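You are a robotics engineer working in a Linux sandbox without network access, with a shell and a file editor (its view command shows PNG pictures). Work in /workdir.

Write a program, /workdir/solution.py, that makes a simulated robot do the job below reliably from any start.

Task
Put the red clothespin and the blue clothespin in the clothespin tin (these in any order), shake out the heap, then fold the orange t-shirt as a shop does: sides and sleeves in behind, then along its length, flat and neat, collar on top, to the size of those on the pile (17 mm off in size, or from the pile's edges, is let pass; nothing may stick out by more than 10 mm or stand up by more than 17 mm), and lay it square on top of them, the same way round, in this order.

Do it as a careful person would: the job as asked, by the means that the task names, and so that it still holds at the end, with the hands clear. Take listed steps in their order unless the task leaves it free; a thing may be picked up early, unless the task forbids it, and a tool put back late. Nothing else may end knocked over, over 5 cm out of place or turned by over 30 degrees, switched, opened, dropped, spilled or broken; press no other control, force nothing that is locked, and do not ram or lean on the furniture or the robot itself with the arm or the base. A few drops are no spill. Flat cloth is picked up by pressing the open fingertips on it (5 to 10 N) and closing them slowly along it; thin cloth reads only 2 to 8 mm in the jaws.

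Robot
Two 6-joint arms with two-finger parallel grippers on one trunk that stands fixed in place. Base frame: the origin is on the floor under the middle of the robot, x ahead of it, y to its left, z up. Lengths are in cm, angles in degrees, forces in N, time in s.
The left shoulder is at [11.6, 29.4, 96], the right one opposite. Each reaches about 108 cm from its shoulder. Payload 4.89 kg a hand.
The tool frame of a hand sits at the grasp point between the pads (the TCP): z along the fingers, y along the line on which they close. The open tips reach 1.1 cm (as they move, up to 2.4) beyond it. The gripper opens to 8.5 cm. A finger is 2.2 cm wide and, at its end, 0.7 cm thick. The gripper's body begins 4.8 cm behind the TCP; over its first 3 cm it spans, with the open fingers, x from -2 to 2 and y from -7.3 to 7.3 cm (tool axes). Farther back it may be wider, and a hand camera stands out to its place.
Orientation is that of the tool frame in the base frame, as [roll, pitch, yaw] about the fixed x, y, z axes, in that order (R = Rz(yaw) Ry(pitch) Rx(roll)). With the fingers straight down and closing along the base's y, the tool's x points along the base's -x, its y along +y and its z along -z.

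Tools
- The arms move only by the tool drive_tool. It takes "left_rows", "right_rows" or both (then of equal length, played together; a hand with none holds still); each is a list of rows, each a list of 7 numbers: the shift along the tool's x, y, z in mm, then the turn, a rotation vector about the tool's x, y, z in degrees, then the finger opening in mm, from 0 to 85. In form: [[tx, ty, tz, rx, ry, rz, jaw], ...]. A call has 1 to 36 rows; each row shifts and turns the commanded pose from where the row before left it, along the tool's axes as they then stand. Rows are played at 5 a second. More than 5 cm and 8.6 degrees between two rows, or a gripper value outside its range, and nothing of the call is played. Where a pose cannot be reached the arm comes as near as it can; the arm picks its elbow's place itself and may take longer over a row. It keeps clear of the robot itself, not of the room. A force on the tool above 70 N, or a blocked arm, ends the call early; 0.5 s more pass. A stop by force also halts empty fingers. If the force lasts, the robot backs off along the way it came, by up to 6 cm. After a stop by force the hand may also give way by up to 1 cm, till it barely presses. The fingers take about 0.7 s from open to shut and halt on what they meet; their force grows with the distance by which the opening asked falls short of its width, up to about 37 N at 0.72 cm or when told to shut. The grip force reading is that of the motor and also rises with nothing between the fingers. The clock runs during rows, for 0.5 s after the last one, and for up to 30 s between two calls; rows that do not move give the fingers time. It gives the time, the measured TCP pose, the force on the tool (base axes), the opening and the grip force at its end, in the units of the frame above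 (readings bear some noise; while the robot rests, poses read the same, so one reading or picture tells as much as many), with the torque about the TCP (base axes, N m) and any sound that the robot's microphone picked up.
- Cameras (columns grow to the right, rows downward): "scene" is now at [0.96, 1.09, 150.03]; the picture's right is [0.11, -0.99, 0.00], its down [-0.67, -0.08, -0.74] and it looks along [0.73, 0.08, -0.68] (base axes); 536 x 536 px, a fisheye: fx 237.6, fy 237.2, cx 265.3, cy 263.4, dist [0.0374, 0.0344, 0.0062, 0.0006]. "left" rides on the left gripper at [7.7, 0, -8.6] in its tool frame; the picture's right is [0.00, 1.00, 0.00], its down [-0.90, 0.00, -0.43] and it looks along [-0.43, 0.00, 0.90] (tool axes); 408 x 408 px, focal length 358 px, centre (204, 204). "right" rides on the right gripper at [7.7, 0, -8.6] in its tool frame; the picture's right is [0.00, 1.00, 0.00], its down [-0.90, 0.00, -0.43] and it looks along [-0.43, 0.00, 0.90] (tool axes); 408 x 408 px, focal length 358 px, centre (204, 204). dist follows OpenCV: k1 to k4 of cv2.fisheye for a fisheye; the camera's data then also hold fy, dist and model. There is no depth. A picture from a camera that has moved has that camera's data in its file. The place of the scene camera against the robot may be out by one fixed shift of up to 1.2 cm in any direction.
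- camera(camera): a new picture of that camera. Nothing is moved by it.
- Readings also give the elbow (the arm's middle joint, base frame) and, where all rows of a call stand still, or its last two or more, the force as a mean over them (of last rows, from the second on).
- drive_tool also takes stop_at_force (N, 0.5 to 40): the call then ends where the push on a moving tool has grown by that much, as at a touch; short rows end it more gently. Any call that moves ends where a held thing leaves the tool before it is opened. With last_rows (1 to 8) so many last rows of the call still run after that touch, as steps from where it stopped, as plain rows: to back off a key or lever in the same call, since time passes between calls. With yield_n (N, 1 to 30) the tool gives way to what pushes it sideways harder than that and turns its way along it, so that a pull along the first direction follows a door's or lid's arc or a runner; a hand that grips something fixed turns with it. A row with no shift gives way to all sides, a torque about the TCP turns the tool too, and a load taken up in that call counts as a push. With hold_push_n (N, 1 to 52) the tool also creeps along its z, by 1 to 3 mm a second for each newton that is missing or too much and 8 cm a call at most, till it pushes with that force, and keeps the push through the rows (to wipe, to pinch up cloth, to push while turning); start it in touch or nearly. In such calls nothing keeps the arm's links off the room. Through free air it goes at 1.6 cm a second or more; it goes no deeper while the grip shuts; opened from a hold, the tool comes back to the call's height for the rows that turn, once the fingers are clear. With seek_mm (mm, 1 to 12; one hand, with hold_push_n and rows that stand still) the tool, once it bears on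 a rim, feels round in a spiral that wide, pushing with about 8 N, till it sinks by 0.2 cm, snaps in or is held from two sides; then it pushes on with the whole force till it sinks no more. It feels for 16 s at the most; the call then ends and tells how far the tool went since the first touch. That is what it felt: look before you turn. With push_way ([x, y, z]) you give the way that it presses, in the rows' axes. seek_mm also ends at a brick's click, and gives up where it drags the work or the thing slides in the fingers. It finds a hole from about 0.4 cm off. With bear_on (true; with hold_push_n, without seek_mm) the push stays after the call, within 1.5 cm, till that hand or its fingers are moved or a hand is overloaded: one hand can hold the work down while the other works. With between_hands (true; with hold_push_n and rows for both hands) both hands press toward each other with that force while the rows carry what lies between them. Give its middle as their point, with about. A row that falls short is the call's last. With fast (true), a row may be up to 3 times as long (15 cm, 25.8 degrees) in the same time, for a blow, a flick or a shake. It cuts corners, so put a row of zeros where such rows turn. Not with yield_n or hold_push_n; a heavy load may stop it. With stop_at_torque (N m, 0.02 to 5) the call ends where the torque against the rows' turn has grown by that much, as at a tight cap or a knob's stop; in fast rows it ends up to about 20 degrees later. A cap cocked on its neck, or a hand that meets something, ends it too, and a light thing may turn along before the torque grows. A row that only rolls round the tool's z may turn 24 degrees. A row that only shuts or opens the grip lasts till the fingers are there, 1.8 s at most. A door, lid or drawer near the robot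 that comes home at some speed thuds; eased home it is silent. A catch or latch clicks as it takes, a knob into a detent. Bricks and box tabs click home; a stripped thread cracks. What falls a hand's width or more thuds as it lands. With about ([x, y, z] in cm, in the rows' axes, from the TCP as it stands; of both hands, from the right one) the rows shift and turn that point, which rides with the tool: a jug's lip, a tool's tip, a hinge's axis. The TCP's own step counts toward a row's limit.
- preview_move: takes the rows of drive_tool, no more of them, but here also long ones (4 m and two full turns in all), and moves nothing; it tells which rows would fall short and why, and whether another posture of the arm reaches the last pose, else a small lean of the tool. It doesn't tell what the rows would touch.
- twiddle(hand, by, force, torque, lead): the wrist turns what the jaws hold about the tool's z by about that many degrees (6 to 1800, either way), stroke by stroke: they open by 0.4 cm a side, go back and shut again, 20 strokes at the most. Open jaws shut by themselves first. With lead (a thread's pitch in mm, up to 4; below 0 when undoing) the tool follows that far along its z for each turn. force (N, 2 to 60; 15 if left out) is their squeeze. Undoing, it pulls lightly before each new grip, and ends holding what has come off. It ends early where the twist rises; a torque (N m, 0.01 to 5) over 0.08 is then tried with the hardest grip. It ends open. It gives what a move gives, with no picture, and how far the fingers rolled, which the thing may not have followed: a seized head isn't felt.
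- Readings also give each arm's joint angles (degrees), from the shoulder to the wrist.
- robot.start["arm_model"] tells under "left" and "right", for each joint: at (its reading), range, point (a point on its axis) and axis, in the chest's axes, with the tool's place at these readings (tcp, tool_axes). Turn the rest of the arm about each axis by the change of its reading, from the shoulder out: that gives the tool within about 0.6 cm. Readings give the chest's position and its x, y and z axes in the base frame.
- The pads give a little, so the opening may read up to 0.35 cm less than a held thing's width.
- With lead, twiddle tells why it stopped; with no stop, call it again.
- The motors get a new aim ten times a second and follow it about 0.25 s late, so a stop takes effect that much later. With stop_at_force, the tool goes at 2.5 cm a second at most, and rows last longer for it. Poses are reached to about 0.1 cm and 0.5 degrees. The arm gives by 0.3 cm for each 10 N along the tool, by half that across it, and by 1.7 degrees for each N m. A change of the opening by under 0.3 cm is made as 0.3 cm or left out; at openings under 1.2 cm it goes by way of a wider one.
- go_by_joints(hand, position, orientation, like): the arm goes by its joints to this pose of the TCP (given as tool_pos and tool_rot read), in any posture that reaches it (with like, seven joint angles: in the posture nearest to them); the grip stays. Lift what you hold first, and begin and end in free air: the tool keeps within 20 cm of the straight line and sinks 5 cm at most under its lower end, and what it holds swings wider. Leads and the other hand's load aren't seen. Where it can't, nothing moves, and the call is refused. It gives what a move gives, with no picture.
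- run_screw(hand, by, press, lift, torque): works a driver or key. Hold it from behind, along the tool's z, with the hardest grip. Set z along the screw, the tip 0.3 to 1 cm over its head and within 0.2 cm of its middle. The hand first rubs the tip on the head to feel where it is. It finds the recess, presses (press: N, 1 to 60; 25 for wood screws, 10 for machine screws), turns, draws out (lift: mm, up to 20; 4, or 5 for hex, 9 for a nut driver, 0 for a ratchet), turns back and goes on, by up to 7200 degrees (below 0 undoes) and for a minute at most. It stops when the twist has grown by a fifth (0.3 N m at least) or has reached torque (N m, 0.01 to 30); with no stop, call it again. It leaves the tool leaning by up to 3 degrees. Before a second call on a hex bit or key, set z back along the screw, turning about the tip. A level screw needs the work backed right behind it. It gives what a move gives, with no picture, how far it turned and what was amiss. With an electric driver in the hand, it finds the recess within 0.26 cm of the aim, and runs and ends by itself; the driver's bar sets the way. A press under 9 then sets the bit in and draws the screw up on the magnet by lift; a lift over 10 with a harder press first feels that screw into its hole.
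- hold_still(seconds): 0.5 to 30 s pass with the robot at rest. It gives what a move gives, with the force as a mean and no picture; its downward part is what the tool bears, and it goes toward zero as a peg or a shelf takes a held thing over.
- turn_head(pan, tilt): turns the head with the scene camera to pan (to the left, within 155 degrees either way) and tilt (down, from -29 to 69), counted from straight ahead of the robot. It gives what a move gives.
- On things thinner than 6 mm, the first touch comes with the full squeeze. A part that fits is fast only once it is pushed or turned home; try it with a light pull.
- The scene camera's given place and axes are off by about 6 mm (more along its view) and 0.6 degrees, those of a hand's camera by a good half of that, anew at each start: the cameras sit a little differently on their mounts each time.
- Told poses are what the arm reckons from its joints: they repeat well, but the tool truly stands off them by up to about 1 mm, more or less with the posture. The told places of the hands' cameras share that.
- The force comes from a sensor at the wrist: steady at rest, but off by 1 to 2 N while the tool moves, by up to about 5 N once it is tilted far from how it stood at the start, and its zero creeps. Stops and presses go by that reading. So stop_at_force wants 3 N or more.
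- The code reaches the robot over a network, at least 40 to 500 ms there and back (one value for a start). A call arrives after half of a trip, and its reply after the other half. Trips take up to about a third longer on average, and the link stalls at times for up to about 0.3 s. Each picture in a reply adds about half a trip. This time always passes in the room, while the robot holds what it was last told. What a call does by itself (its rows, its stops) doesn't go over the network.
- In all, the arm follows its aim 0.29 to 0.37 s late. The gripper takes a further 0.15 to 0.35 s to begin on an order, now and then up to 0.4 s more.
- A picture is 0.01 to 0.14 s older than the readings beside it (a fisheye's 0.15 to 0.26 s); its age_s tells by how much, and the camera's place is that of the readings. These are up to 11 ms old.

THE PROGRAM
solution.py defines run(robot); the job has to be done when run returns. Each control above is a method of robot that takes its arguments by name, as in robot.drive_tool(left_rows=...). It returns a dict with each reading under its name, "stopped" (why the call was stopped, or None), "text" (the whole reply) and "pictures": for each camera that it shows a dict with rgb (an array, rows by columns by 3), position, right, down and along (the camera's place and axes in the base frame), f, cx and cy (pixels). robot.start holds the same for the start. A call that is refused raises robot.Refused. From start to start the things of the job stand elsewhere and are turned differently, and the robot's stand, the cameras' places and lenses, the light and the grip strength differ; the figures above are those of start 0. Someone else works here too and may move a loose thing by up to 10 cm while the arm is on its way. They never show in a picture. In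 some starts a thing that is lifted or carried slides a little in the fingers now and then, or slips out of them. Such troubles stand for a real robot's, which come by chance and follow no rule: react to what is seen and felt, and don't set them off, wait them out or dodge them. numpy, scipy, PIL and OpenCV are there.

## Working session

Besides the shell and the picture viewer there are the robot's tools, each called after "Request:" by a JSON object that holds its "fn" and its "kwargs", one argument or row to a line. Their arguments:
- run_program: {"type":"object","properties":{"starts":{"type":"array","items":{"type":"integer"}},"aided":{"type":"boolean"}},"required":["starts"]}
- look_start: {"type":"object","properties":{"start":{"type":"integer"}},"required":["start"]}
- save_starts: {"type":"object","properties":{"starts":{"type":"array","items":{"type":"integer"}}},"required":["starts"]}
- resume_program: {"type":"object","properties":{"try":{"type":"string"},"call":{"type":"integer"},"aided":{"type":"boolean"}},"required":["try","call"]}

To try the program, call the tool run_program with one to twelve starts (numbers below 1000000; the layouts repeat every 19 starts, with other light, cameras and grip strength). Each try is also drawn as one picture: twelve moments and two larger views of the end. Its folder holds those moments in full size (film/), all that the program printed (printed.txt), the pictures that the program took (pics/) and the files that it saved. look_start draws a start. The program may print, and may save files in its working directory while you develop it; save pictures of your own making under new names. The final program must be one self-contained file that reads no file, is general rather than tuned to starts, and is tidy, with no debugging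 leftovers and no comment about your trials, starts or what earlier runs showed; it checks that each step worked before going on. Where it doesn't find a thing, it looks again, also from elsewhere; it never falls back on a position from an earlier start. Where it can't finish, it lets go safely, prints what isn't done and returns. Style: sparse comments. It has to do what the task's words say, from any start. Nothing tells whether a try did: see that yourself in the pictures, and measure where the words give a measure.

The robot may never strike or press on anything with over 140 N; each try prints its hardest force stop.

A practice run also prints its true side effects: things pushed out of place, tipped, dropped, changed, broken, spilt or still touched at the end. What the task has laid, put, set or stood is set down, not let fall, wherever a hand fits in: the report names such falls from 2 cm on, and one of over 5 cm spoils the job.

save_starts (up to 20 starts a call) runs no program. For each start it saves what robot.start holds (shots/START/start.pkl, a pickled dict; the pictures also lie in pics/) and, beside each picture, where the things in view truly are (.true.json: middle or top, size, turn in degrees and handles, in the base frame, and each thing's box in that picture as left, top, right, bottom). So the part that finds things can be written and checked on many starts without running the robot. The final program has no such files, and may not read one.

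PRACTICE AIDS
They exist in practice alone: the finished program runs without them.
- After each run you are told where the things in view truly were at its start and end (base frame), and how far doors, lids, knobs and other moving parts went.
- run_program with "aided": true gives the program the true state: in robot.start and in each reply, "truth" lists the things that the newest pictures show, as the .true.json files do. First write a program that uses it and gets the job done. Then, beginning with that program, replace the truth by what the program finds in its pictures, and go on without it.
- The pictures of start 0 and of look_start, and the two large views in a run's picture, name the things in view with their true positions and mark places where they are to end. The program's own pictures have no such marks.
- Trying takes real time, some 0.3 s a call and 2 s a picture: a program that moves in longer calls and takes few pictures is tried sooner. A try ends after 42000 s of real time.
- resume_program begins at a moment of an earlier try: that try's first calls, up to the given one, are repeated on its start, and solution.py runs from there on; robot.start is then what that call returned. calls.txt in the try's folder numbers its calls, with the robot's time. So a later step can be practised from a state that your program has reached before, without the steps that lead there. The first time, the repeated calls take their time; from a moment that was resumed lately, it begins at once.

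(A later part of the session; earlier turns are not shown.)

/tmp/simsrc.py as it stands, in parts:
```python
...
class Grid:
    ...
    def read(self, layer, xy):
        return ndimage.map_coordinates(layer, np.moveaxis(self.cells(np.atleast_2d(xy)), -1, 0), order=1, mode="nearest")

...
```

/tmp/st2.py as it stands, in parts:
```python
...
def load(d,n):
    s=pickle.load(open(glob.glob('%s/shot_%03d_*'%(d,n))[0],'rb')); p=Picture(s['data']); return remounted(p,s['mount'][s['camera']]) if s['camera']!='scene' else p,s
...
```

```bash
cd /workdir; for k in 19 20 21 22 23 24 25 26 27 28 29 30; do echo "== $k $(grep -oE '^\[[0-9.]+\|[0-9]+\]' runs/010_start$k/log.txt | tail -1) $(grep -E '^SIGHT' runs/010_start$k/log.txt | awk '$5!=""{printf "%s ", substr($5,1,2)}')"; grep -E "flat\?|FAR EDGE|STRIP|packet [0-9]|anew|MISSES|^STACK|Not done|MISSED" runs/010_start$k/log.txt | sed -E "s/\{'name.*'top_z': ([0-9.]+).*/top \1/; s/array//g; s/([0-9]\.[0-9]{2})[0-9]{4,}/\1/g" | cut -c1-130; done
```

```text
== 19 [417.8|5439] li li sp si si fo fo le pa st st st 
MISSED ['right']
   flat? [ 74.8 -10.7  90.1] neck 1.5 body 0.49 0.94 sleeve 4.5 1.0
FAR EDGE off [0.2, 1.4] [ 84.5 -11.2  90.3]
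STRIP [ 83.7 -11.4  92.1] 42.42 19.29 [([0.019, 8.812]), ([-0.013, -9.111])]
SIGHT 52 376 True packet 20.6 x 20.0
MISSES laid 23.1 20.7 [0.5 0.4] 2.1 [[-0.5, 1.2], [0.3, -1.3], [0.8, 2.0], [1.6, -0.5]]
STACK [23.1 21. ] [[0.1, 1.2], [0.5, -1.2], [0.9, 1.7], [1.3, -0.7]] top 82.5
Not done: folding the t-shirt onto the pile (the t-shirt does not lie square on the pile)
== 20 [491.6|6648] li li sp si si fo fo le pa st st st 
MISSED ['left']
   flat? [ 74.3 -10.5  89.3] neck 1.0 body 0.25 0.71 sleeve 4.4 1.0
FAR EDGE off [-1.0, -0.2] [ 83.9 -11.3  90.9]
STRIP [ 84.3 -11.9  91.6] 43.31 18.50 [([0.03 , 8.075]), ([-0.028, -8.212])]
SIGHT 52 367 True packet 21.9 x 18.7
MISSES laid 22.6 19.9 [ 0.3 -0.2] 2.9 [[-0.5, 0.1], [0.5, -1.6], [0.1, 1.2], [1.1, -0.4]]
STACK [22.7 19.9] [[-0.3, -0.1], [0.8, -1.4], [-0.1, 1.1], [1.0, -0.1]] top 82.6
== 21 [626.9|7837] li li sp sp sp li sp si si sm sm sm si sm fo fo le pa st st st 
MISSED ['left']
   flat? [ 71.7 -12.4  87.8] neck 2.6 body 0.44 1.24 sleeve 3.0 1.0
   flat? [ 73.3 -11.5  95.4] neck 1.1 body 0.67 1.50 sleeve 4.1 1.25
FAR EDGE off [-1.4, 1.1] [ 83.5 -11.3  88.7]
STRIP [ 84.9 -11.8  92.5] 43.04 19.15 [([0.026, 8.565]), ([-0.029, -8.135])]
SIGHT 71 359 True packet 21.2 x 19.4
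MISSES laid 22.2 19.7 [0.3 0.4] -0.6 [[0.4, 1.2], [0.2, -0.1], [0.4, 0.9], [0.2, -0.4]]
STACK [22.4 19.6] [[0.6, 0.8], [0.5, 0.0], [0.3, 0.7], [0.1, -0.1]] top 82.3
== 22 [467.5|6288] li li sp sp si si fo fo le pa st st st 
MISSED ['right']
   flat? [ 75.  -11.   89.4] neck 1.2 body 0.32 0.71 sleeve 4.1 1.0
FAR EDGE off [-0.4, -0.3] [ 84.6 -11.4  91.9]
STRIP [ 84.8 -12.1  92.7] 43.38 19.21 [([0.037, 8.415]), ([-0.045, -7.714])]
SIGHT 54 363 True packet 21.3 x 19.3
MISSES laid 21.9 19.9 [0.5 0.4] 5.3 [[-0.4, 0.3], [1.4, -1.4], [-0.4, 2.3], [1.4, 0.6]]
STACK [22.1 20. ] [[-0.2, 0.2], [1.5, -1.2], [-0.5, 2.0], [1.2, 0.7]] top 81.8
Not done: folding the t-shirt onto the pile (the t-shirt does not lie square on the pile)
== 23 [460.3|6419] li li sp si sm sm si fo fo le pa 
MISSED ['left']
   flat? [ 76.8 -15.7  92.6] neck 0.9 body 4.14 8.34 sleeve 0.3 1.0
   flat? [ 72.6 -11.1  86.8] neck 1.6 body 0.47 2.44 sleeve 3.9 1.25
FAR EDGE off [0.4, 1.0] [ 84.3 -11.3  91.2]
STRIP [ 83.4 -11.6  91.9] 42.84 19.84 [([0.029, 8.708]), ([-0.033, -8.543])]
SIGHT 56 369 True packet 22.4 x 19.6
Not done: folding the t-shirt onto the pile (out of reach)
== 24 [407.1|5796] li li sp si sm sm fo fo le pa st st st 
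MISSED ['left']
   flat? [ 74.6 -13.2  97.4] neck 1.2 body 0.44 1.11 sleeve 3.4 1.0
FAR EDGE off [-0.7, 0.5] [ 84.5 -12.   90.9]
STRIP [ 85.  -12.9  92.7] 43.70 19.49 [([0.047, 8.146]), ([-0.048, -7.642])]
SIGHT 53 337 True packet 19.2 x 19.4
MISSES laid 21.7 19.3 [0.3 0.7] 8.3 [[-0.9, -0.4], [1.9, -1.2], [-1.3, 2.7], [1.5, 1.9]]
STACK [21.6 19.6] [[-0.6, -0.5], [2.1, -1.2], [-1.5, 2.5], [1.1, 1.8]] top 83.1
Not done: folding the t-shirt onto the pile (the t-shirt does not lie square on the pile)
== 25 [564.7|7806] li li sp sp si li sp si si fo fo le pa st st st 
   flat? [ 74.4 -10.7  87.4] neck 0.6 body 0.26 0.49 sleeve 4.6 1.0
FAR EDGE off [-2.8, 0.6] [ 83.2 -11.2  89.8]
STRIP [ 85.8 -11.8  94.4] 43.94 19.20 [([0.05 , 7.744]), ([-0.051, -7.356])]
SIGHT 60 382 True packet 23.0 x 19.0
MISSES laid 23.7 20.4 [ 0.5 -0.3] -0.5 [[-0.4, 1.0], [-0.5, -1.4], [1.5, 0.8], [1.3, -1.6]]
STACK [23.5 20.3] [[-0.1, 0.7], [-0.2, -1.2], [1.1, 0.6], [1.0, -1.3]] top 82.3
Not done: folding the t-shirt onto the pile (the t-shirt does not lie square on the pile)
== 26 [616.0|8137] li li sp si sm sm si si si si fo fo le pa st st st 
MISSED ['left']
   flat? [ 79.  -13.5  96.1] neck 1.1 body 1.77 5.07 sleeve 4.9 1.0
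   flat? [ 73.7 -13.1  91.3] neck 3.6 body 0.64 1.52 sleeve 1.1 1.25
   flat? [ 73.4 -10.3  87.8] neck 1.0 body 0.29 0.59 sleeve 4.2 1.5
FAR EDGE off [-0.4, -0.3] [ 84.7 -11.5  93. ]
STRIP [ 85.2 -11.9  94. ] 43.02 19.20 [([0.043, 8.281]), ([-0.046, -7.859])]
MISSED ['left']
MISSED ['left']
SIGHT 69 355 True packet 20.9 x 19.3
MISSES laid 24.0 18.9 [1.4 0.3] 5.5 [[-0.6, -0.4], [1.3, -1.3], [1.5, 1.9], [3.3, 1.0]]
STACK [23.9 19. ] [[-0.2, -0.6], [1.5, -1.1], [1.3, 1.6], [3.0, 1.0]] top 82.3
Not done: folding the t-shirt onto the pile (the t-shirt does not lie square on the pile)
== 27 [560.6|6984] li li sp si sm sm sm sm si si fo fo le pa 
   flat? [ 73.8 -17.3  81. ] neck 0.7 body 1.01 4.06 sleeve 0.5 1.0
   flat? [ 74.  -11.5  94.3] neck 1.0 body 0.46 1.04 sleeve 4.4 1.25
FAR EDGE off [-0.8, 0.3] [ 84.3 -11.2  90.4]
STRIP [ 83.8 -11.8  90.7] 43.06 18.40 [([0.015, 8.34 ]), ([-0.013, -8.661])]
MISSED ['right']
MISSED ['right']
SIGHT 67 397 True packet 22.3 x 19.5
Not done: folding the t-shirt onto the pile (out of reach)
== 28 [475.4|5675] li li sp si sm sm fo fo le pa st st st 
   flat? [ 81.7 -15.2  96.6] neck 0.9 body 0.38 0.81 sleeve 1.9 1.0
FAR EDGE off [-1.0, 1.0] [ 85.3 -13.9  92.8]
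STRIP [ 86.1 -14.9  95.4] 43.99 19.05 [([0.043, 7.8  ]), ([-0.045, -7.601])]
SIGHT 57 347 True packet 20.7 x 18.9
MISSES laid 21.8 19.9 [0.4 0.2] 4.9 [[-0.5, 0.2], [1.2, -1.5], [-0.5, 2.0], [1.2, 0.3]]
STACK [21.1 20.1] [[0.1, 0.2], [1.4, -1.3], [-1.0, 1.6], [0.3, 0.1]] top 82.8
Not done: folding the t-shirt onto the pile (the t-shirt does not lie square on the pile)
== 29 [657.4|7965] li li sp sp si si sm sm sm si sm sm sm fo fo le pa st st st 
MISSED ['left']
MISSED ['left']
Taking hold anew: the cloth slipped from the fingers
   flat? [ 75.8 -12.5  92. ] neck 1.4 body 1.40 3.48 sleeve 4.0 1.0
   flat? [ 76.9 -12.2 101.4] neck 1.0 body 0.85 2.36 sleeve 2.9 1.25
FAR EDGE off [-1.9, 0.7] [ 84.8 -12.7  92.4]
STRIP [ 87.3 -13.5  97.3] 43.50 19.46 [([0.038, 8.429]), ([-0.046, -7.356])]
SIGHT 73 353 True packet 22.8 x 19.4
MISSES laid 23.7 20.7 [0.4 0.4] 1.3 [[-0.7, 1.4], [-0.2, -1.1], [1.0, 1.9], [1.4, -0.6]]
STACK [23.9 20.6] [[-0.4, 1.1], [0.0, -0.8], [0.9, 1.7], [1.4, -0.3]] top 82.5
Not done: folding the t-shirt onto the pile (the t-shirt does not lie square on the pile)
== 30 [478.4|6818] li li sp si si si fo fo le pa st st st 
   flat? [ 74.3 -10.4  87.3] neck 1.0 body 0.32 0.65 sleeve 4.3 1.25
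FAR EDGE off [-1.5, 1.8] [ 83.9 -11.4  90. ]
STRIP [ 84.9 -12.2  94. ] 44.03 18.08 [([0.022, 8.137]), ([-0.023, -7.834])]
MISSED ['right']
SIGHT 57 380 True packet 22.8 x 18.4
MISSES laid 23.5 19.0 [0.2 0. ] 1.3 [[-0.9, 0.3], [-0.5, -0.8], [0.8, 0.9], [1.2, -0.3]]
STACK [23.5 19. ] [[-0.8, 0.1], [-0.3, -0.7], [0.6, 0.8], [1.1, -0.0]] top 82.1
```

```bash
cd /workdir; cat > /tmp/fin.py <<'EOF'
import sys,pickle,cv2,numpy as np,glob,re
ims=[]
for d in sys.argv[2:]:
    log=open(d+'/log.txt').read(); m=re.findall(r'SIGHT (\d+) \d+ \w+ '+sys.argv[1],log)
    if not m: continue
    n=int(m[min(1,len(m)-1)] if sys.argv[1]=='stack' else m[-1]); f=glob.glob(d+'/shot_%03d_*.pkl'%(n-(1 if sys.argv[1]=='stack' else 2)))[0]
    im=np.ascontiguousarray(pickle.load(open(f,'rb'))['data']['rgb'][...,::-1]).astype(np.uint8); cv2.putText(im,d[-11:]+':%d'%n,(3,13),0,0.45,(0,255,255),1); ims.append(im[:380])
ims+=[ims[0]*0]*(-len(ims)%4)
cv2.imwrite('/tmp/o.png',np.vstack([np.hstack(ims[i:i+4]) for i in range(0,len(ims),4)]))
EOF
python3 /tmp/fin.py stack runs/010_start*
```

```text
(no output)
```

View /tmp/o.png

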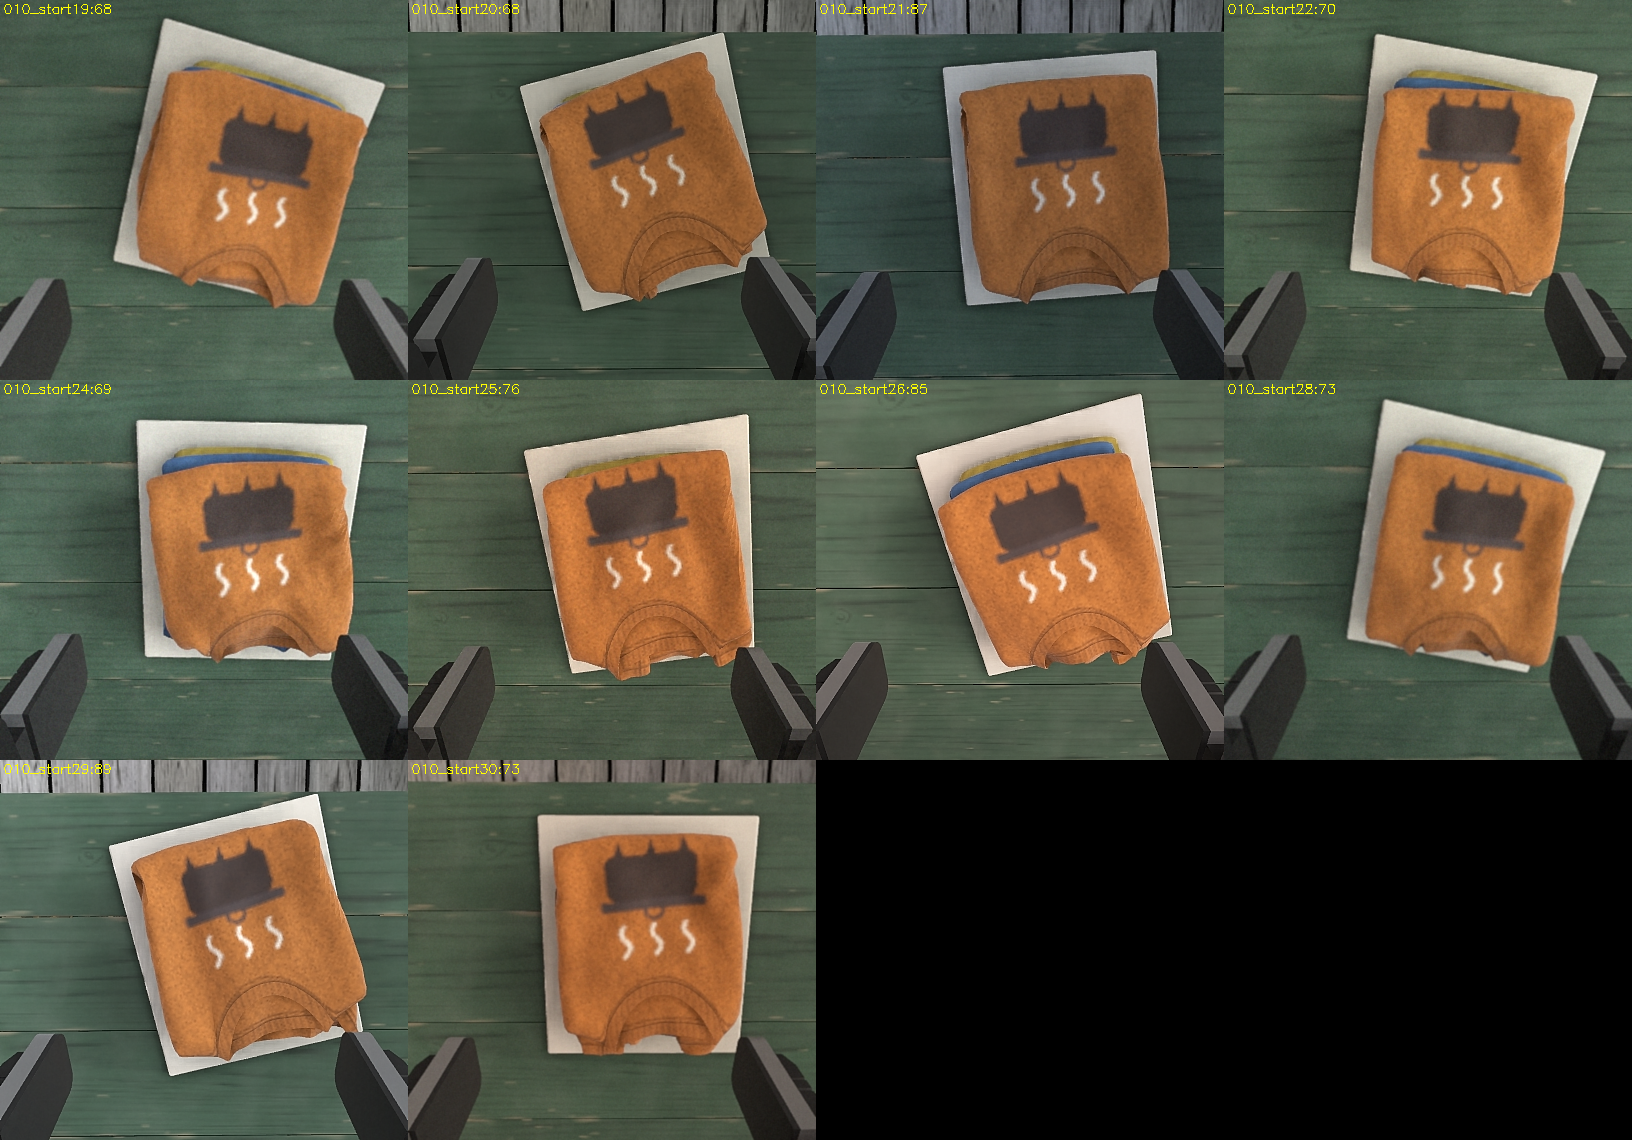

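```bash
cd /workdir/dev; wc -l src/*.py; cat src/00_core.py; cat src/70_run.py
```

```text
  402 src/00_core.py
   52 src/05_calib.py
  157 src/10_pins.py
  160 src/20_sight.py
  210 src/30_hands.py
  349 src/40_unfold.py
  143 src/50_fold.py
  200 src/60_stack.py
   38 src/70_run.py
 1711 total
import contextlib
import copy
import itertools

import cv2
import numpy as np
from scipy import ndimage, optimize, spatial, stats
from scipy.spatial.transform import Rotation
import time, pickle  #dbg
T0 = time.time()  #dbg
V = {}  #dbg

HANDS = ("left", "right")
OTHER = {"left": "right", "right": "left"}
SIDE = {"left": 1.0, "right": -1.0}
TABLE_Z = 74.0
TABLE = (58.0, 126.0, -59.0, 59.0)
TIP = 2.4
GIVE = 0.03
UP = np.array([0.0, 0.0, 1.0])


class Trouble(Exception):
    """A step could not be carried out."""


def unit(v):
    v = np.asarray(v, float)
    return v / (np.linalg.norm(v, axis=-1, keepdims=True) + 1e-12)


def heading(v):
    return float(np.degrees(np.arctan2(v[1], v[0])))


def way(angle):
    return np.array([np.cos(np.radians(angle)), np.sin(np.radians(angle))])


def wrap(angle, period=360.0):
    return (angle + period / 2) % period - period / 2


def above(xy, height=0.0):
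    return np.array([xy[0], xy[1], TABLE_Z + height])


def turn(axis, angle):
    return Rotation.from_rotvec(unit(axis) * np.radians(angle)).as_matrix()


def fingers_down(yaw=0.0, lean=0.0, toward=None):
    """Tool axes; at yaw 0 the jaws close along y. The tips lean toward the given heading."""
    x, y = way(yaw if toward is None else toward)
    return turn([y, -x, 0], lean) @ turn(UP, yaw) @ np.diag([-1.0, 1.0, -1.0])


def attitude(rot):
    """Lean (a level rotation vector) and yaw of tool axes, in degrees."""
    lean = unit(np.cross(-UP, rot[:, 2])) * np.arccos(np.clip(-rot[2, 2], -1, 1))
    upright = Rotation.from_rotvec(-lean).as_matrix() @ rot
    return np.array([*np.degrees(lean[:2]), wrap(heading(-upright[:, 0]) + 10) - 10])


def blend(first, second, share):
    """Tool axes in between; the yaw never passes through half a turn, where the wrist ends."""
    x, y, yaw = (1 - share) * attitude(first) + share * attitude(second)
    return Rotation.from_rotvec([x, y, 0], degrees=True).as_matrix() @ fingers_down(yaw)


def angle_between(first, second):
    return np.degrees(np.arccos(np.clip((np.trace(first.T @ second) - 1) / 2, -1, 1)))


class Arm:
    """Kinematics of one arm, from the robot's own model."""

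    def __init__(self, model, chest):
        self.used = [i for i, axis in enumerate(model["axis"]) if np.any(axis)]
        self.zero = np.radians(np.array(model["at"])[self.used])
        self.limits = np.radians(np.array(model["range"])[self.used])
        self.points = np.array(model["point"])[self.used] + chest
        self.axes = unit(np.array(model["axis"])[self.used])
        self.tcp = np.array(model["tcp"]) + chest
        self.tool = Rotation.from_matrix(np.array(model["tool_axes"]).T).as_matrix()
        self.foot, self.yaw = self.points[0, :2], attitude(self.tool)[2]

    def forward(self, q):
        rot, shift, points, axes = np.eye(3), np.zeros(3), [], []
        steps = Rotation.from_rotvec(self.axes * (q - self.zero)[:, None]).as_matrix()
        for point, axis, step in zip(self.points, self.axes, steps):
            points.append(rot @ point + shift)
            axes.append(rot @ axis)
            shift = shift + rot @ (point - step @ point)
            rot = rot @ step
        return rot @ self.tcp + shift, rot @ self.tool, np.array(points), np.array(axes)

    def solve(self, tcp, rot):
        q = self.zero + np.r_[np.zeros(5), 0.7 * self.axes[5, 2] * np.radians(attitude(rot)[2] - self.yaw)]
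        for _ in range(40):
            here, axes_now, points, axes = self.forward(q)
            miss = np.r_[tcp - here, 30 * Rotation.from_matrix(rot @ axes_now.T).as_rotvec()]
            if np.abs(miss).max() < 0.05:
                return q
            jac = np.vstack([np.cross(axes, here - points).T, 30 * axes.T])
            step = np.linalg.solve(jac.T @ jac + np.eye(6), jac.T @ miss)
            q = np.clip(q + step * min(1.0, 0.35 / np.abs(step).max()), *self.limits.T)
        return None

    def balls(self, tip, rot):
        """Spheres (x, y, z, radius) that cover the arm at this pose; None if it is out of reach or meets the table."""
        q = self.solve(tip - TIP * rot[:, 2], rot)
        if q is None or q[2] < np.radians(14):
            return None
        tcp, _, (_, shoulder, elbow, wrist, bend, flange), axes = self.forward(q)
        along = rot[:, 2]
        upper = elbow + axes[1] * ((shoulder - elbow) @ axes[1])
        links = ((shoulder, upper, 6), (upper, elbow, 6.5), (elbow, wrist, 4.8), (wrist, bend, 6),
                 (bend + 0.3 * (bend - flange), flange, 6), (flange - 4 * along, tcp - 9 * along, 5),
                 (tcp - 9 * along, tcp + rot @ [7.7, 0, -9.5], 3.2), (tcp + rot @ [0, -4, -6], tcp + rot @ [0, 4, -6], 2.5),
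                 (tcp - 5 * along, tcp, 2.5))
        shares = np.linspace(0, 1, 9)[:, None]
        balls = np.vstack([np.c_[start + shares * (end - start), np.full(9, radius)] for start, end, radius in links])
        x, _, z, radius = balls[:-18].T
        return None if np.any((z - radius < TABLE_Z + 0.5) & (x + radius > TABLE[0])) else balls

    def reaches(self, tip, rot):
        return self.balls(tip, rot) is not None


def gap(first, second):
    """Clearance between two sets of spheres."""
    if first is None or second is None:
        return -np.inf
    return (np.linalg.norm(first[:, None, :3] - second[:, :3], axis=-1) - first[:, 3:] - second[:, 3]).min()


class Picture:
    """One camera picture with its geometry."""

    def __init__(self, data, tool=None, opening=None):
        self.rgb = np.ascontiguousarray(data["rgb"], np.uint8)
        self.place = np.array(data["position"], float)
        self.axes = np.array([data["right"], data["down"], data["along"]], float).T
        self.focal = np.array([data["f"], data.get("fy", data["f"])], float)
        self.centre = np.array([data["cx"], data["cy"]], float) - 0.5
        self.dist = data["dist"] if data.get("model") == "fisheye" else None
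        self.clear = np.ones(self.rgb.shape[:2], np.uint8)
        if tool is not None:
            self.hide_fingers(*tool, opening)

    def hide_fingers(self, tip, rot, opening):
        end, gap = 0.3 - 1.3 * (opening / 8.5) ** 2.8, opening / 2
        pad = ((1.4, gap - 0.4, end), (1.4, gap + 1.2, end), (1.4, gap - 0.4, -6), (1.7, gap + 2.0, end - 3), (1.9, gap + 2.2, -6))
        knuckle = ((2.2, gap + 1.0, end - 4), (2.2, gap + 3.0, end - 4), (2.2, gap + 5.0, -6.2), (2.2, gap + 1.0, -6.2))
        for side in (1, -1):
            for part in (pad, knuckle):
                corners = np.array([(x * half, side * y, z) for x in (1, -1) for half, y, z in part])
                hull = cv2.convexHull(self.project(tip + corners @ rot.T).astype(np.int32))
                cv2.fillConvexPoly(self.clear, hull, 0)

    def project(self, points):
        local = (np.asarray(points, float) - self.place) @ self.axes
        flat, depth = local[..., :2], local[..., 2:]
        if self.dist is None:
            return self.centre + self.focal * flat / np.maximum(depth, 0.5)
        radius = np.linalg.norm(flat, axis=-1, keepdims=True) + 1e-9
        angle = np.arctan2(radius, depth)
        bent = angle * (1 + sum(k * angle ** (2 * i + 2) for i, k in enumerate(self.dist)))
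        return self.centre + self.focal * flat * bent / radius

    def rays(self, pixels):
        flat = (np.asarray(pixels, float) - self.centre) / self.focal
        if self.dist is None:
            return unit(np.concatenate([flat, np.ones_like(flat[..., :1])], -1)) @ self.axes.T
        bent = np.linalg.norm(flat, axis=-1, keepdims=True) + 1e-9
        angle = bent.copy()
        for _ in range(12):
            angle = bent / (1 + sum(k * angle ** (2 * i + 2) for i, k in enumerate(self.dist)))
        return np.concatenate([flat / bent * np.sin(angle), np.cos(angle)], -1) @ self.axes.T

    def on_plane(self, pixels, height=0.0):
        rays = self.rays(pixels)
        return (self.place + rays * (TABLE_Z + height - self.place[2]) / rays[..., 2:])[..., :2]


class Grid:
    """A map of the table seen from above: rows run along -x, columns along -y."""

    def __init__(self, box=TABLE, cell=0.2):
        self.corner, self.cell = np.array([box[1], box[3]], float), cell
        self.shape = (int((box[1] - box[0]) / cell), int((box[3] - box[2]) / cell))
        self.xy = self.place(np.stack(np.indices(self.shape), -1))

    def place(self, cells):
        return self.corner - np.asarray(cells, float) * self.cell

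    def cells(self, xy):
        return (self.corner - np.asarray(xy, float)) / self.cell

    def read(self, layer, xy):
        return ndimage.map_coordinates(layer, np.moveaxis(self.cells(np.atleast_2d(xy)), -1, 0), order=1, mode="nearest")

    def view(self, picture, height=0.0):
        """The picture laid on a level plane, and where it shows that plane."""
        points = np.dstack([self.xy, np.full(self.shape, TABLE_Z + height)])
        u, v = np.moveaxis(picture.project(points).astype(np.float32), -1, 0)
        rgb = cv2.remap(picture.rgb.astype(np.float32), u, v, cv2.INTER_LINEAR, borderMode=cv2.BORDER_REPLICATE)
        return rgb, cv2.remap(picture.clear, u, v, cv2.INTER_NEAREST) > 0


def tints(rgb):
    """Redness and blueness (log ratios to green), and brightness."""
    logs = np.log(np.asarray(rgb, np.float32) + 4)
    return logs[..., 0] - logs[..., 1], logs[..., 2] - logs[..., 1], np.max(rgb, -1)


def blobs(mask, least=1):
    count, labels, stats, _ = cv2.connectedComponentsWithStats(mask.astype(np.uint8))
    order = sorted(range(1, count), key=lambda i: -stats[i, cv2.CC_STAT_AREA])
    return [labels == i for i in order if stats[i, cv2.CC_STAT_AREA] >= least]


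def disc(radius):
    return cv2.getStructuringElement(cv2.MORPH_ELLIPSE, (2 * int(radius) + 1,) * 2)


def morph(mask, operation, radius):
    return cv2.morphologyEx(mask.astype(np.uint8), operation, disc(radius)) > 0


class Rig:
    """Moves the hands by fingertip poses in the base frame, and takes pictures."""

    def __init__(self, robot):
        self.robot, self.now = robot, robot.start
        chest = np.array(self.now["chest position"], float)
        model = self.now.get("arm_model") or DEV_MODEL  #dbg
        self.arms = {h: Arm(model[h], chest) for h in HANDS}  #dbg
        #rel self.arms = {h: Arm(self.now["arm_model"][h], chest) for h in HANDS}
        self.jaw = {h: min(85.0, 10 * self.width(h)) for h in HANDS}
        self.mount = {h: np.zeros(6) for h in HANDS}
        self.shots, self.truth = 0, {}  #dbg
        for h in HANDS:  #dbg
            if self.now[h + "_finger_force"] > 8: self.jaw[h] = 0.0  #dbg

    def pose(self, hand):
        rot = Rotation.from_euler("xyz", self.now[hand + "_tool_rot"], degrees=True).as_matrix()
        return np.array(self.now[hand + "_tool_pos"], float) + TIP * rot[:, 2], rot

    def tip(self, hand):
        return self.pose(hand)[0]

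    def width(self, hand):
        return float(self.now[hand + "_grip_width"])

    def force(self, hand):
        return np.array(self.now[hand + "_contact_force"], float)

    def holds(self, hand):
        return self.jaw[hand] < 4 and self.width(hand) > 0.05

    def give(self, hand):
        """How far the commanded pose lies beyond a hand that presses on the table."""
        push = self.force(hand)[2]
        pressing = push > 2 and self.tip(hand)[2] < TABLE_Z + 8
        return -UP * min(push * GIVE, 0.45) * pressing

    def play(self, tracks, **options):
        """Plays one (tip, axes, jaw) per row and hand; tells why it stopped, if it did."""
        for first in range(0, len(next(iter(tracks.values()))), 36):
            rows = {}
            for hand, track in tracks.items():
                tip, rot = self.pose(hand)
                tip = tip + self.give(hand)
                rows[hand + "_rows"] = []
                for new_tip, new_rot, jaw in track[first:first + 36]:
                    shift = rot.T @ (new_tip - tip - TIP * (new_rot[:, 2] - rot[:, 2]))
                    twist = Rotation.from_matrix(rot.T @ new_rot).as_rotvec(degrees=True)
                    rows[hand + "_rows"].append([float(v) for v in (*10 * shift, *twist, np.clip(jaw, 0, 85))])
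                    tip, rot, self.jaw[hand] = new_tip, new_rot, jaw
            self.now = self.robot.drive_tool(**rows, **options)
            for hand in tracks: self.say("  drive%d %s" % (len(rows[hand + "_rows"]), options or ""), hand)  #dbg
            if self.now["stopped"]: print("  stopped:", self.now["stopped"])  #dbg
            extra = [l for l in self.now["text"].split("\n") if l and not l.startswith(("t:", "left_", "right_", "left joints", "right joints", "chest", "head", "truth", "stopped"))]  #dbg
            if extra: print("  text:", extra)  #dbg
            if self.now["stopped"] or "out of reach" in self.now["text"]:
                return self.now["stopped"] or "out of reach"
        return None

    def tracks(self, routes, step=4.5, swing=8.3, start=None):
        """Rows through the waypoints (tip, axes, jaw) of each hand; None keeps a value."""
        last = {h: (*(start[h] if start else self.pose(h)), self.jaw[h]) for h in routes}
        tracks = {h: [] for h in routes}
        for k in range(max(len(route) for route in routes.values())):
            goal, count = {}, 1
            for hand, route in routes.items():
                given = [*(route[k] if k < len(route) else ()), None, None, None]
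                goal[hand] = [old if new is None else np.array(new, float) for old, new in zip(last[hand], given)]
                change = attitude(goal[hand][1]) - attitude(last[hand][1])
                length = np.linalg.norm(goal[hand][0] - last[hand][0]) + TIP * np.radians(np.linalg.norm(change[:2]))
                count = max(count, int(np.ceil(max(length / step, np.linalg.norm(change) / swing))))
            while True:
                shares = np.linspace(0, 1, count + 1)
                rots = {h: [blend(last[h][1], goal[h][1], u) for u in shares] for h in routes}
                if all(angle_between(a, b) <= swing for h in routes for a, b in zip(rots[h], rots[h][1:])):
                    break
                count += 1
            for hand in routes:
                tip, (new_tip, _, jaw) = last[hand][0], goal[hand]
                tracks[hand] += [(tip + u * (new_tip - tip), rot, float(jaw)) for u, rot in zip(shares[1:], rots[hand][1:])]
            last = goal
        return tracks

    def clear(self, routes, start=None, margin=3.0):
        """Whether the arms can follow the routes and keep off each other. Arms not in start don't count."""
        poses = dict(start or {h: self.pose(h) for h in HANDS})
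        balls = {h: self.arms[h].balls(*pose) for h, pose in poses.items()}
        if len(balls) == 2 and not start:
            margin = min(margin, max(gap(*balls.values()), 0.5) - 0.5)
        tracks = self.tracks(routes, 7, 18, poses)
        for row in reversed(list(zip(*tracks.values()))):
            balls.update({h: self.arms[h].balls(tip, rot) for h, (tip, rot, _) in zip(tracks, row)})
            if any(balls[h] is None for h in tracks):
                return False
            if len(balls) == 2 and all(b is not None for b in balls.values()) and gap(*balls.values()) < margin:
                return False
        return True

    def rest(self, hand):
        return above((56, 44 * SIDE[hand]), 30), fingers_down(attitude(self.pose(hand)[1])[2])

    def lifted(self, hand, tip, rot):
        """A waypoint over a pose at the table, drawn in if the arm is at full stretch."""
        inward = unit(self.arms[hand].foot - tip[:2])
        places = [above(tip[:2] + back * inward, 8) for back in (0, 1, 2, 4, 7)]
        return next((place for place in places if self.arms[hand].reaches(place + [0.5, 0, 1], rot)), places[-1]), rot

    def travel(self, goals):
        """Brings empty hands to their goals through free air; a hand without one makes way if need be."""
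        rise = {h: [self.lifted(h, *self.pose(h))] for h in HANDS if self.tip(h)[2] < TABLE_Z + 6.5}
        rest = {h: self.rest(h) for h in HANDS}
        plans = [{h: [goals[h]] for h in goals}, {h: [goals.get(h, rest[h])] for h in HANDS}]
        plans.append({h: [(tip + np.r_[9 * unit(self.arms[h].foot - tip[:2]), 0], *more), goals[h]] for h, (tip, *more) in goals.items()})
        for first in HANDS:
            plans.append({h: [goals.get(h, rest[h])] if h == first else [(), goals.get(h, ())] for h in HANDS})
            plans.append({h: [rest[h]] * (1 if h == first else 2) + [goals.get(h, ())] for h in HANDS})
        for margin in (7.0, 2.5):
            for plan in plans:
                routes = {h: rise.get(h, [()] * bool(rise)) + plan.get(h, []) for h in HANDS if h in plan or h in rise}
                if self.clear(routes, margin=margin):
                    stopped = self.move(routes)
                    if stopped:
                        raise Trouble(stopped)
                    return
        raise Trouble("no clear way for the arms")

    def move(self, routes, step=4.5, swing=8.3, **options):
        return self.play(self.tracks(routes, step, swing), **options)

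    def go(self, hand, tip=None, rot=None, jaw=None, **options):
        return self.move({hand: [(tip, rot, jaw)]}, **options)

    def set_jaws(self, hands, openings, **options):
        rows = [[0.0] * 6 + [float(jaw)] for jaw in openings]
        self.now = self.robot.drive_tool(**{h + "_rows": rows for h in hands}, **options)
        self.jaw.update({h: float(openings[-1]) for h in hands})
        for hand in hands: self.say("  jaws %s %s" % (list(openings), options or ""), hand)  #dbg
        if self.now["stopped"]: print("  stopped:", self.now["stopped"])  #dbg

    def look(self, camera):
        reply = self.robot.camera(camera=camera)
        data = reply["pictures"][camera]
        self.keep(camera, reply)  #dbg
        if camera == "scene":
            return Picture(data)
        picture = remounted(Picture(data), self.mount[camera])
        picture.hide_fingers(*self.pose(camera), self.width(camera))
        return picture

    def keep(self, camera, reply):  #dbg
        things = reply.get("truth") or []  #dbg
        things = things.get("things") if isinstance(things, dict) else things  #dbg
        fresh = {t["name"]: t for t in things}  #dbg
        self.truth.update(fresh)  #dbg
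        if "mesh" in fresh: self.shots += 1; return  #dbg
        with open("shot_%03d_%s.pkl" % (self.shots, camera), "wb") as f:  #dbg
            pickle.dump({"camera": camera, "data": reply["pictures"][camera], "truth": fresh, "mount": dict(self.mount), "now": {k: v for k, v in self.now.items() if k not in ("pictures", "arm_model")}}, f)  #dbg
        t = fresh.get("orange t-shirt")  #dbg
        print("  shot", self.shots, camera, t and (t["own_corners"], t["neck"], t["lies_open"], t["top_z"]))  #dbg
        self.shots += 1  #dbg

    def say(self, tag, hand):  #dbg
        print("[%.1f|%.0f]" % (self.now["t"], time.time() - T0), tag, hand, self.tip(hand).round(2).tolist(), self.now[hand + "_tool_rot"], "F", self.now[hand + "_contact_force"], "w", self.width(hand), self.now[hand + "_finger_force"], flush=True)  #dbg


def remounted(picture, error):
    """The picture with its camera shifted and turned, in the camera's own axes."""
    moved = copy.copy(picture)
    moved.place = picture.place + picture.axes @ error[:3]
    moved.axes = picture.axes @ Rotation.from_rotvec(error[3:]).as_matrix()
    return moved


PATIENCE = 800.0


def time_left(hands):
    if time.time() - T0 > V.get("retry_wall", 1e9): return False  #dbg
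    return hands.now["t"] < PATIENCE


def fold_and_stack(hands):
    """Shakes the t-shirt out, folds it and lays it on the pile; begins anew where a step goes wrong."""
    home, length, width = see_pile(hands)
    for attempts_left in range(7, -1, -1):
        try:
            angle = fold_sides(hands, *shake_out(hands), width)
            packet = fold_length(hands, angle, length + 0.3, width)
            return stack(hands, packet, home, np.array([length, width]) + 0.45)
        except (Trouble, hands.robot.Refused) as trouble:
            if not attempts_left or not time_left(hands):
                raise
            print("Beginning the t-shirt anew:", trouble)
            lay_down(hands)


def run(robot):
    hands = Hands(robot)
    undone = ["putting the clothespins in the tin", "folding the t-shirt onto the pile"]
    try:
        calibrate(hands)
        for step in (stow_pins, fold_and_stack):
            step(hands)
            undone.pop(0)
    except (Trouble, robot.Refused) as trouble:
        print(f"Not done: {' and '.join(undone)} ({trouble})")
    with contextlib.suppress(Trouble, robot.Refused):
        lay_down(hands)
        hands.travel({h: (*hands.rest(h), 85) for h in HANDS})
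```

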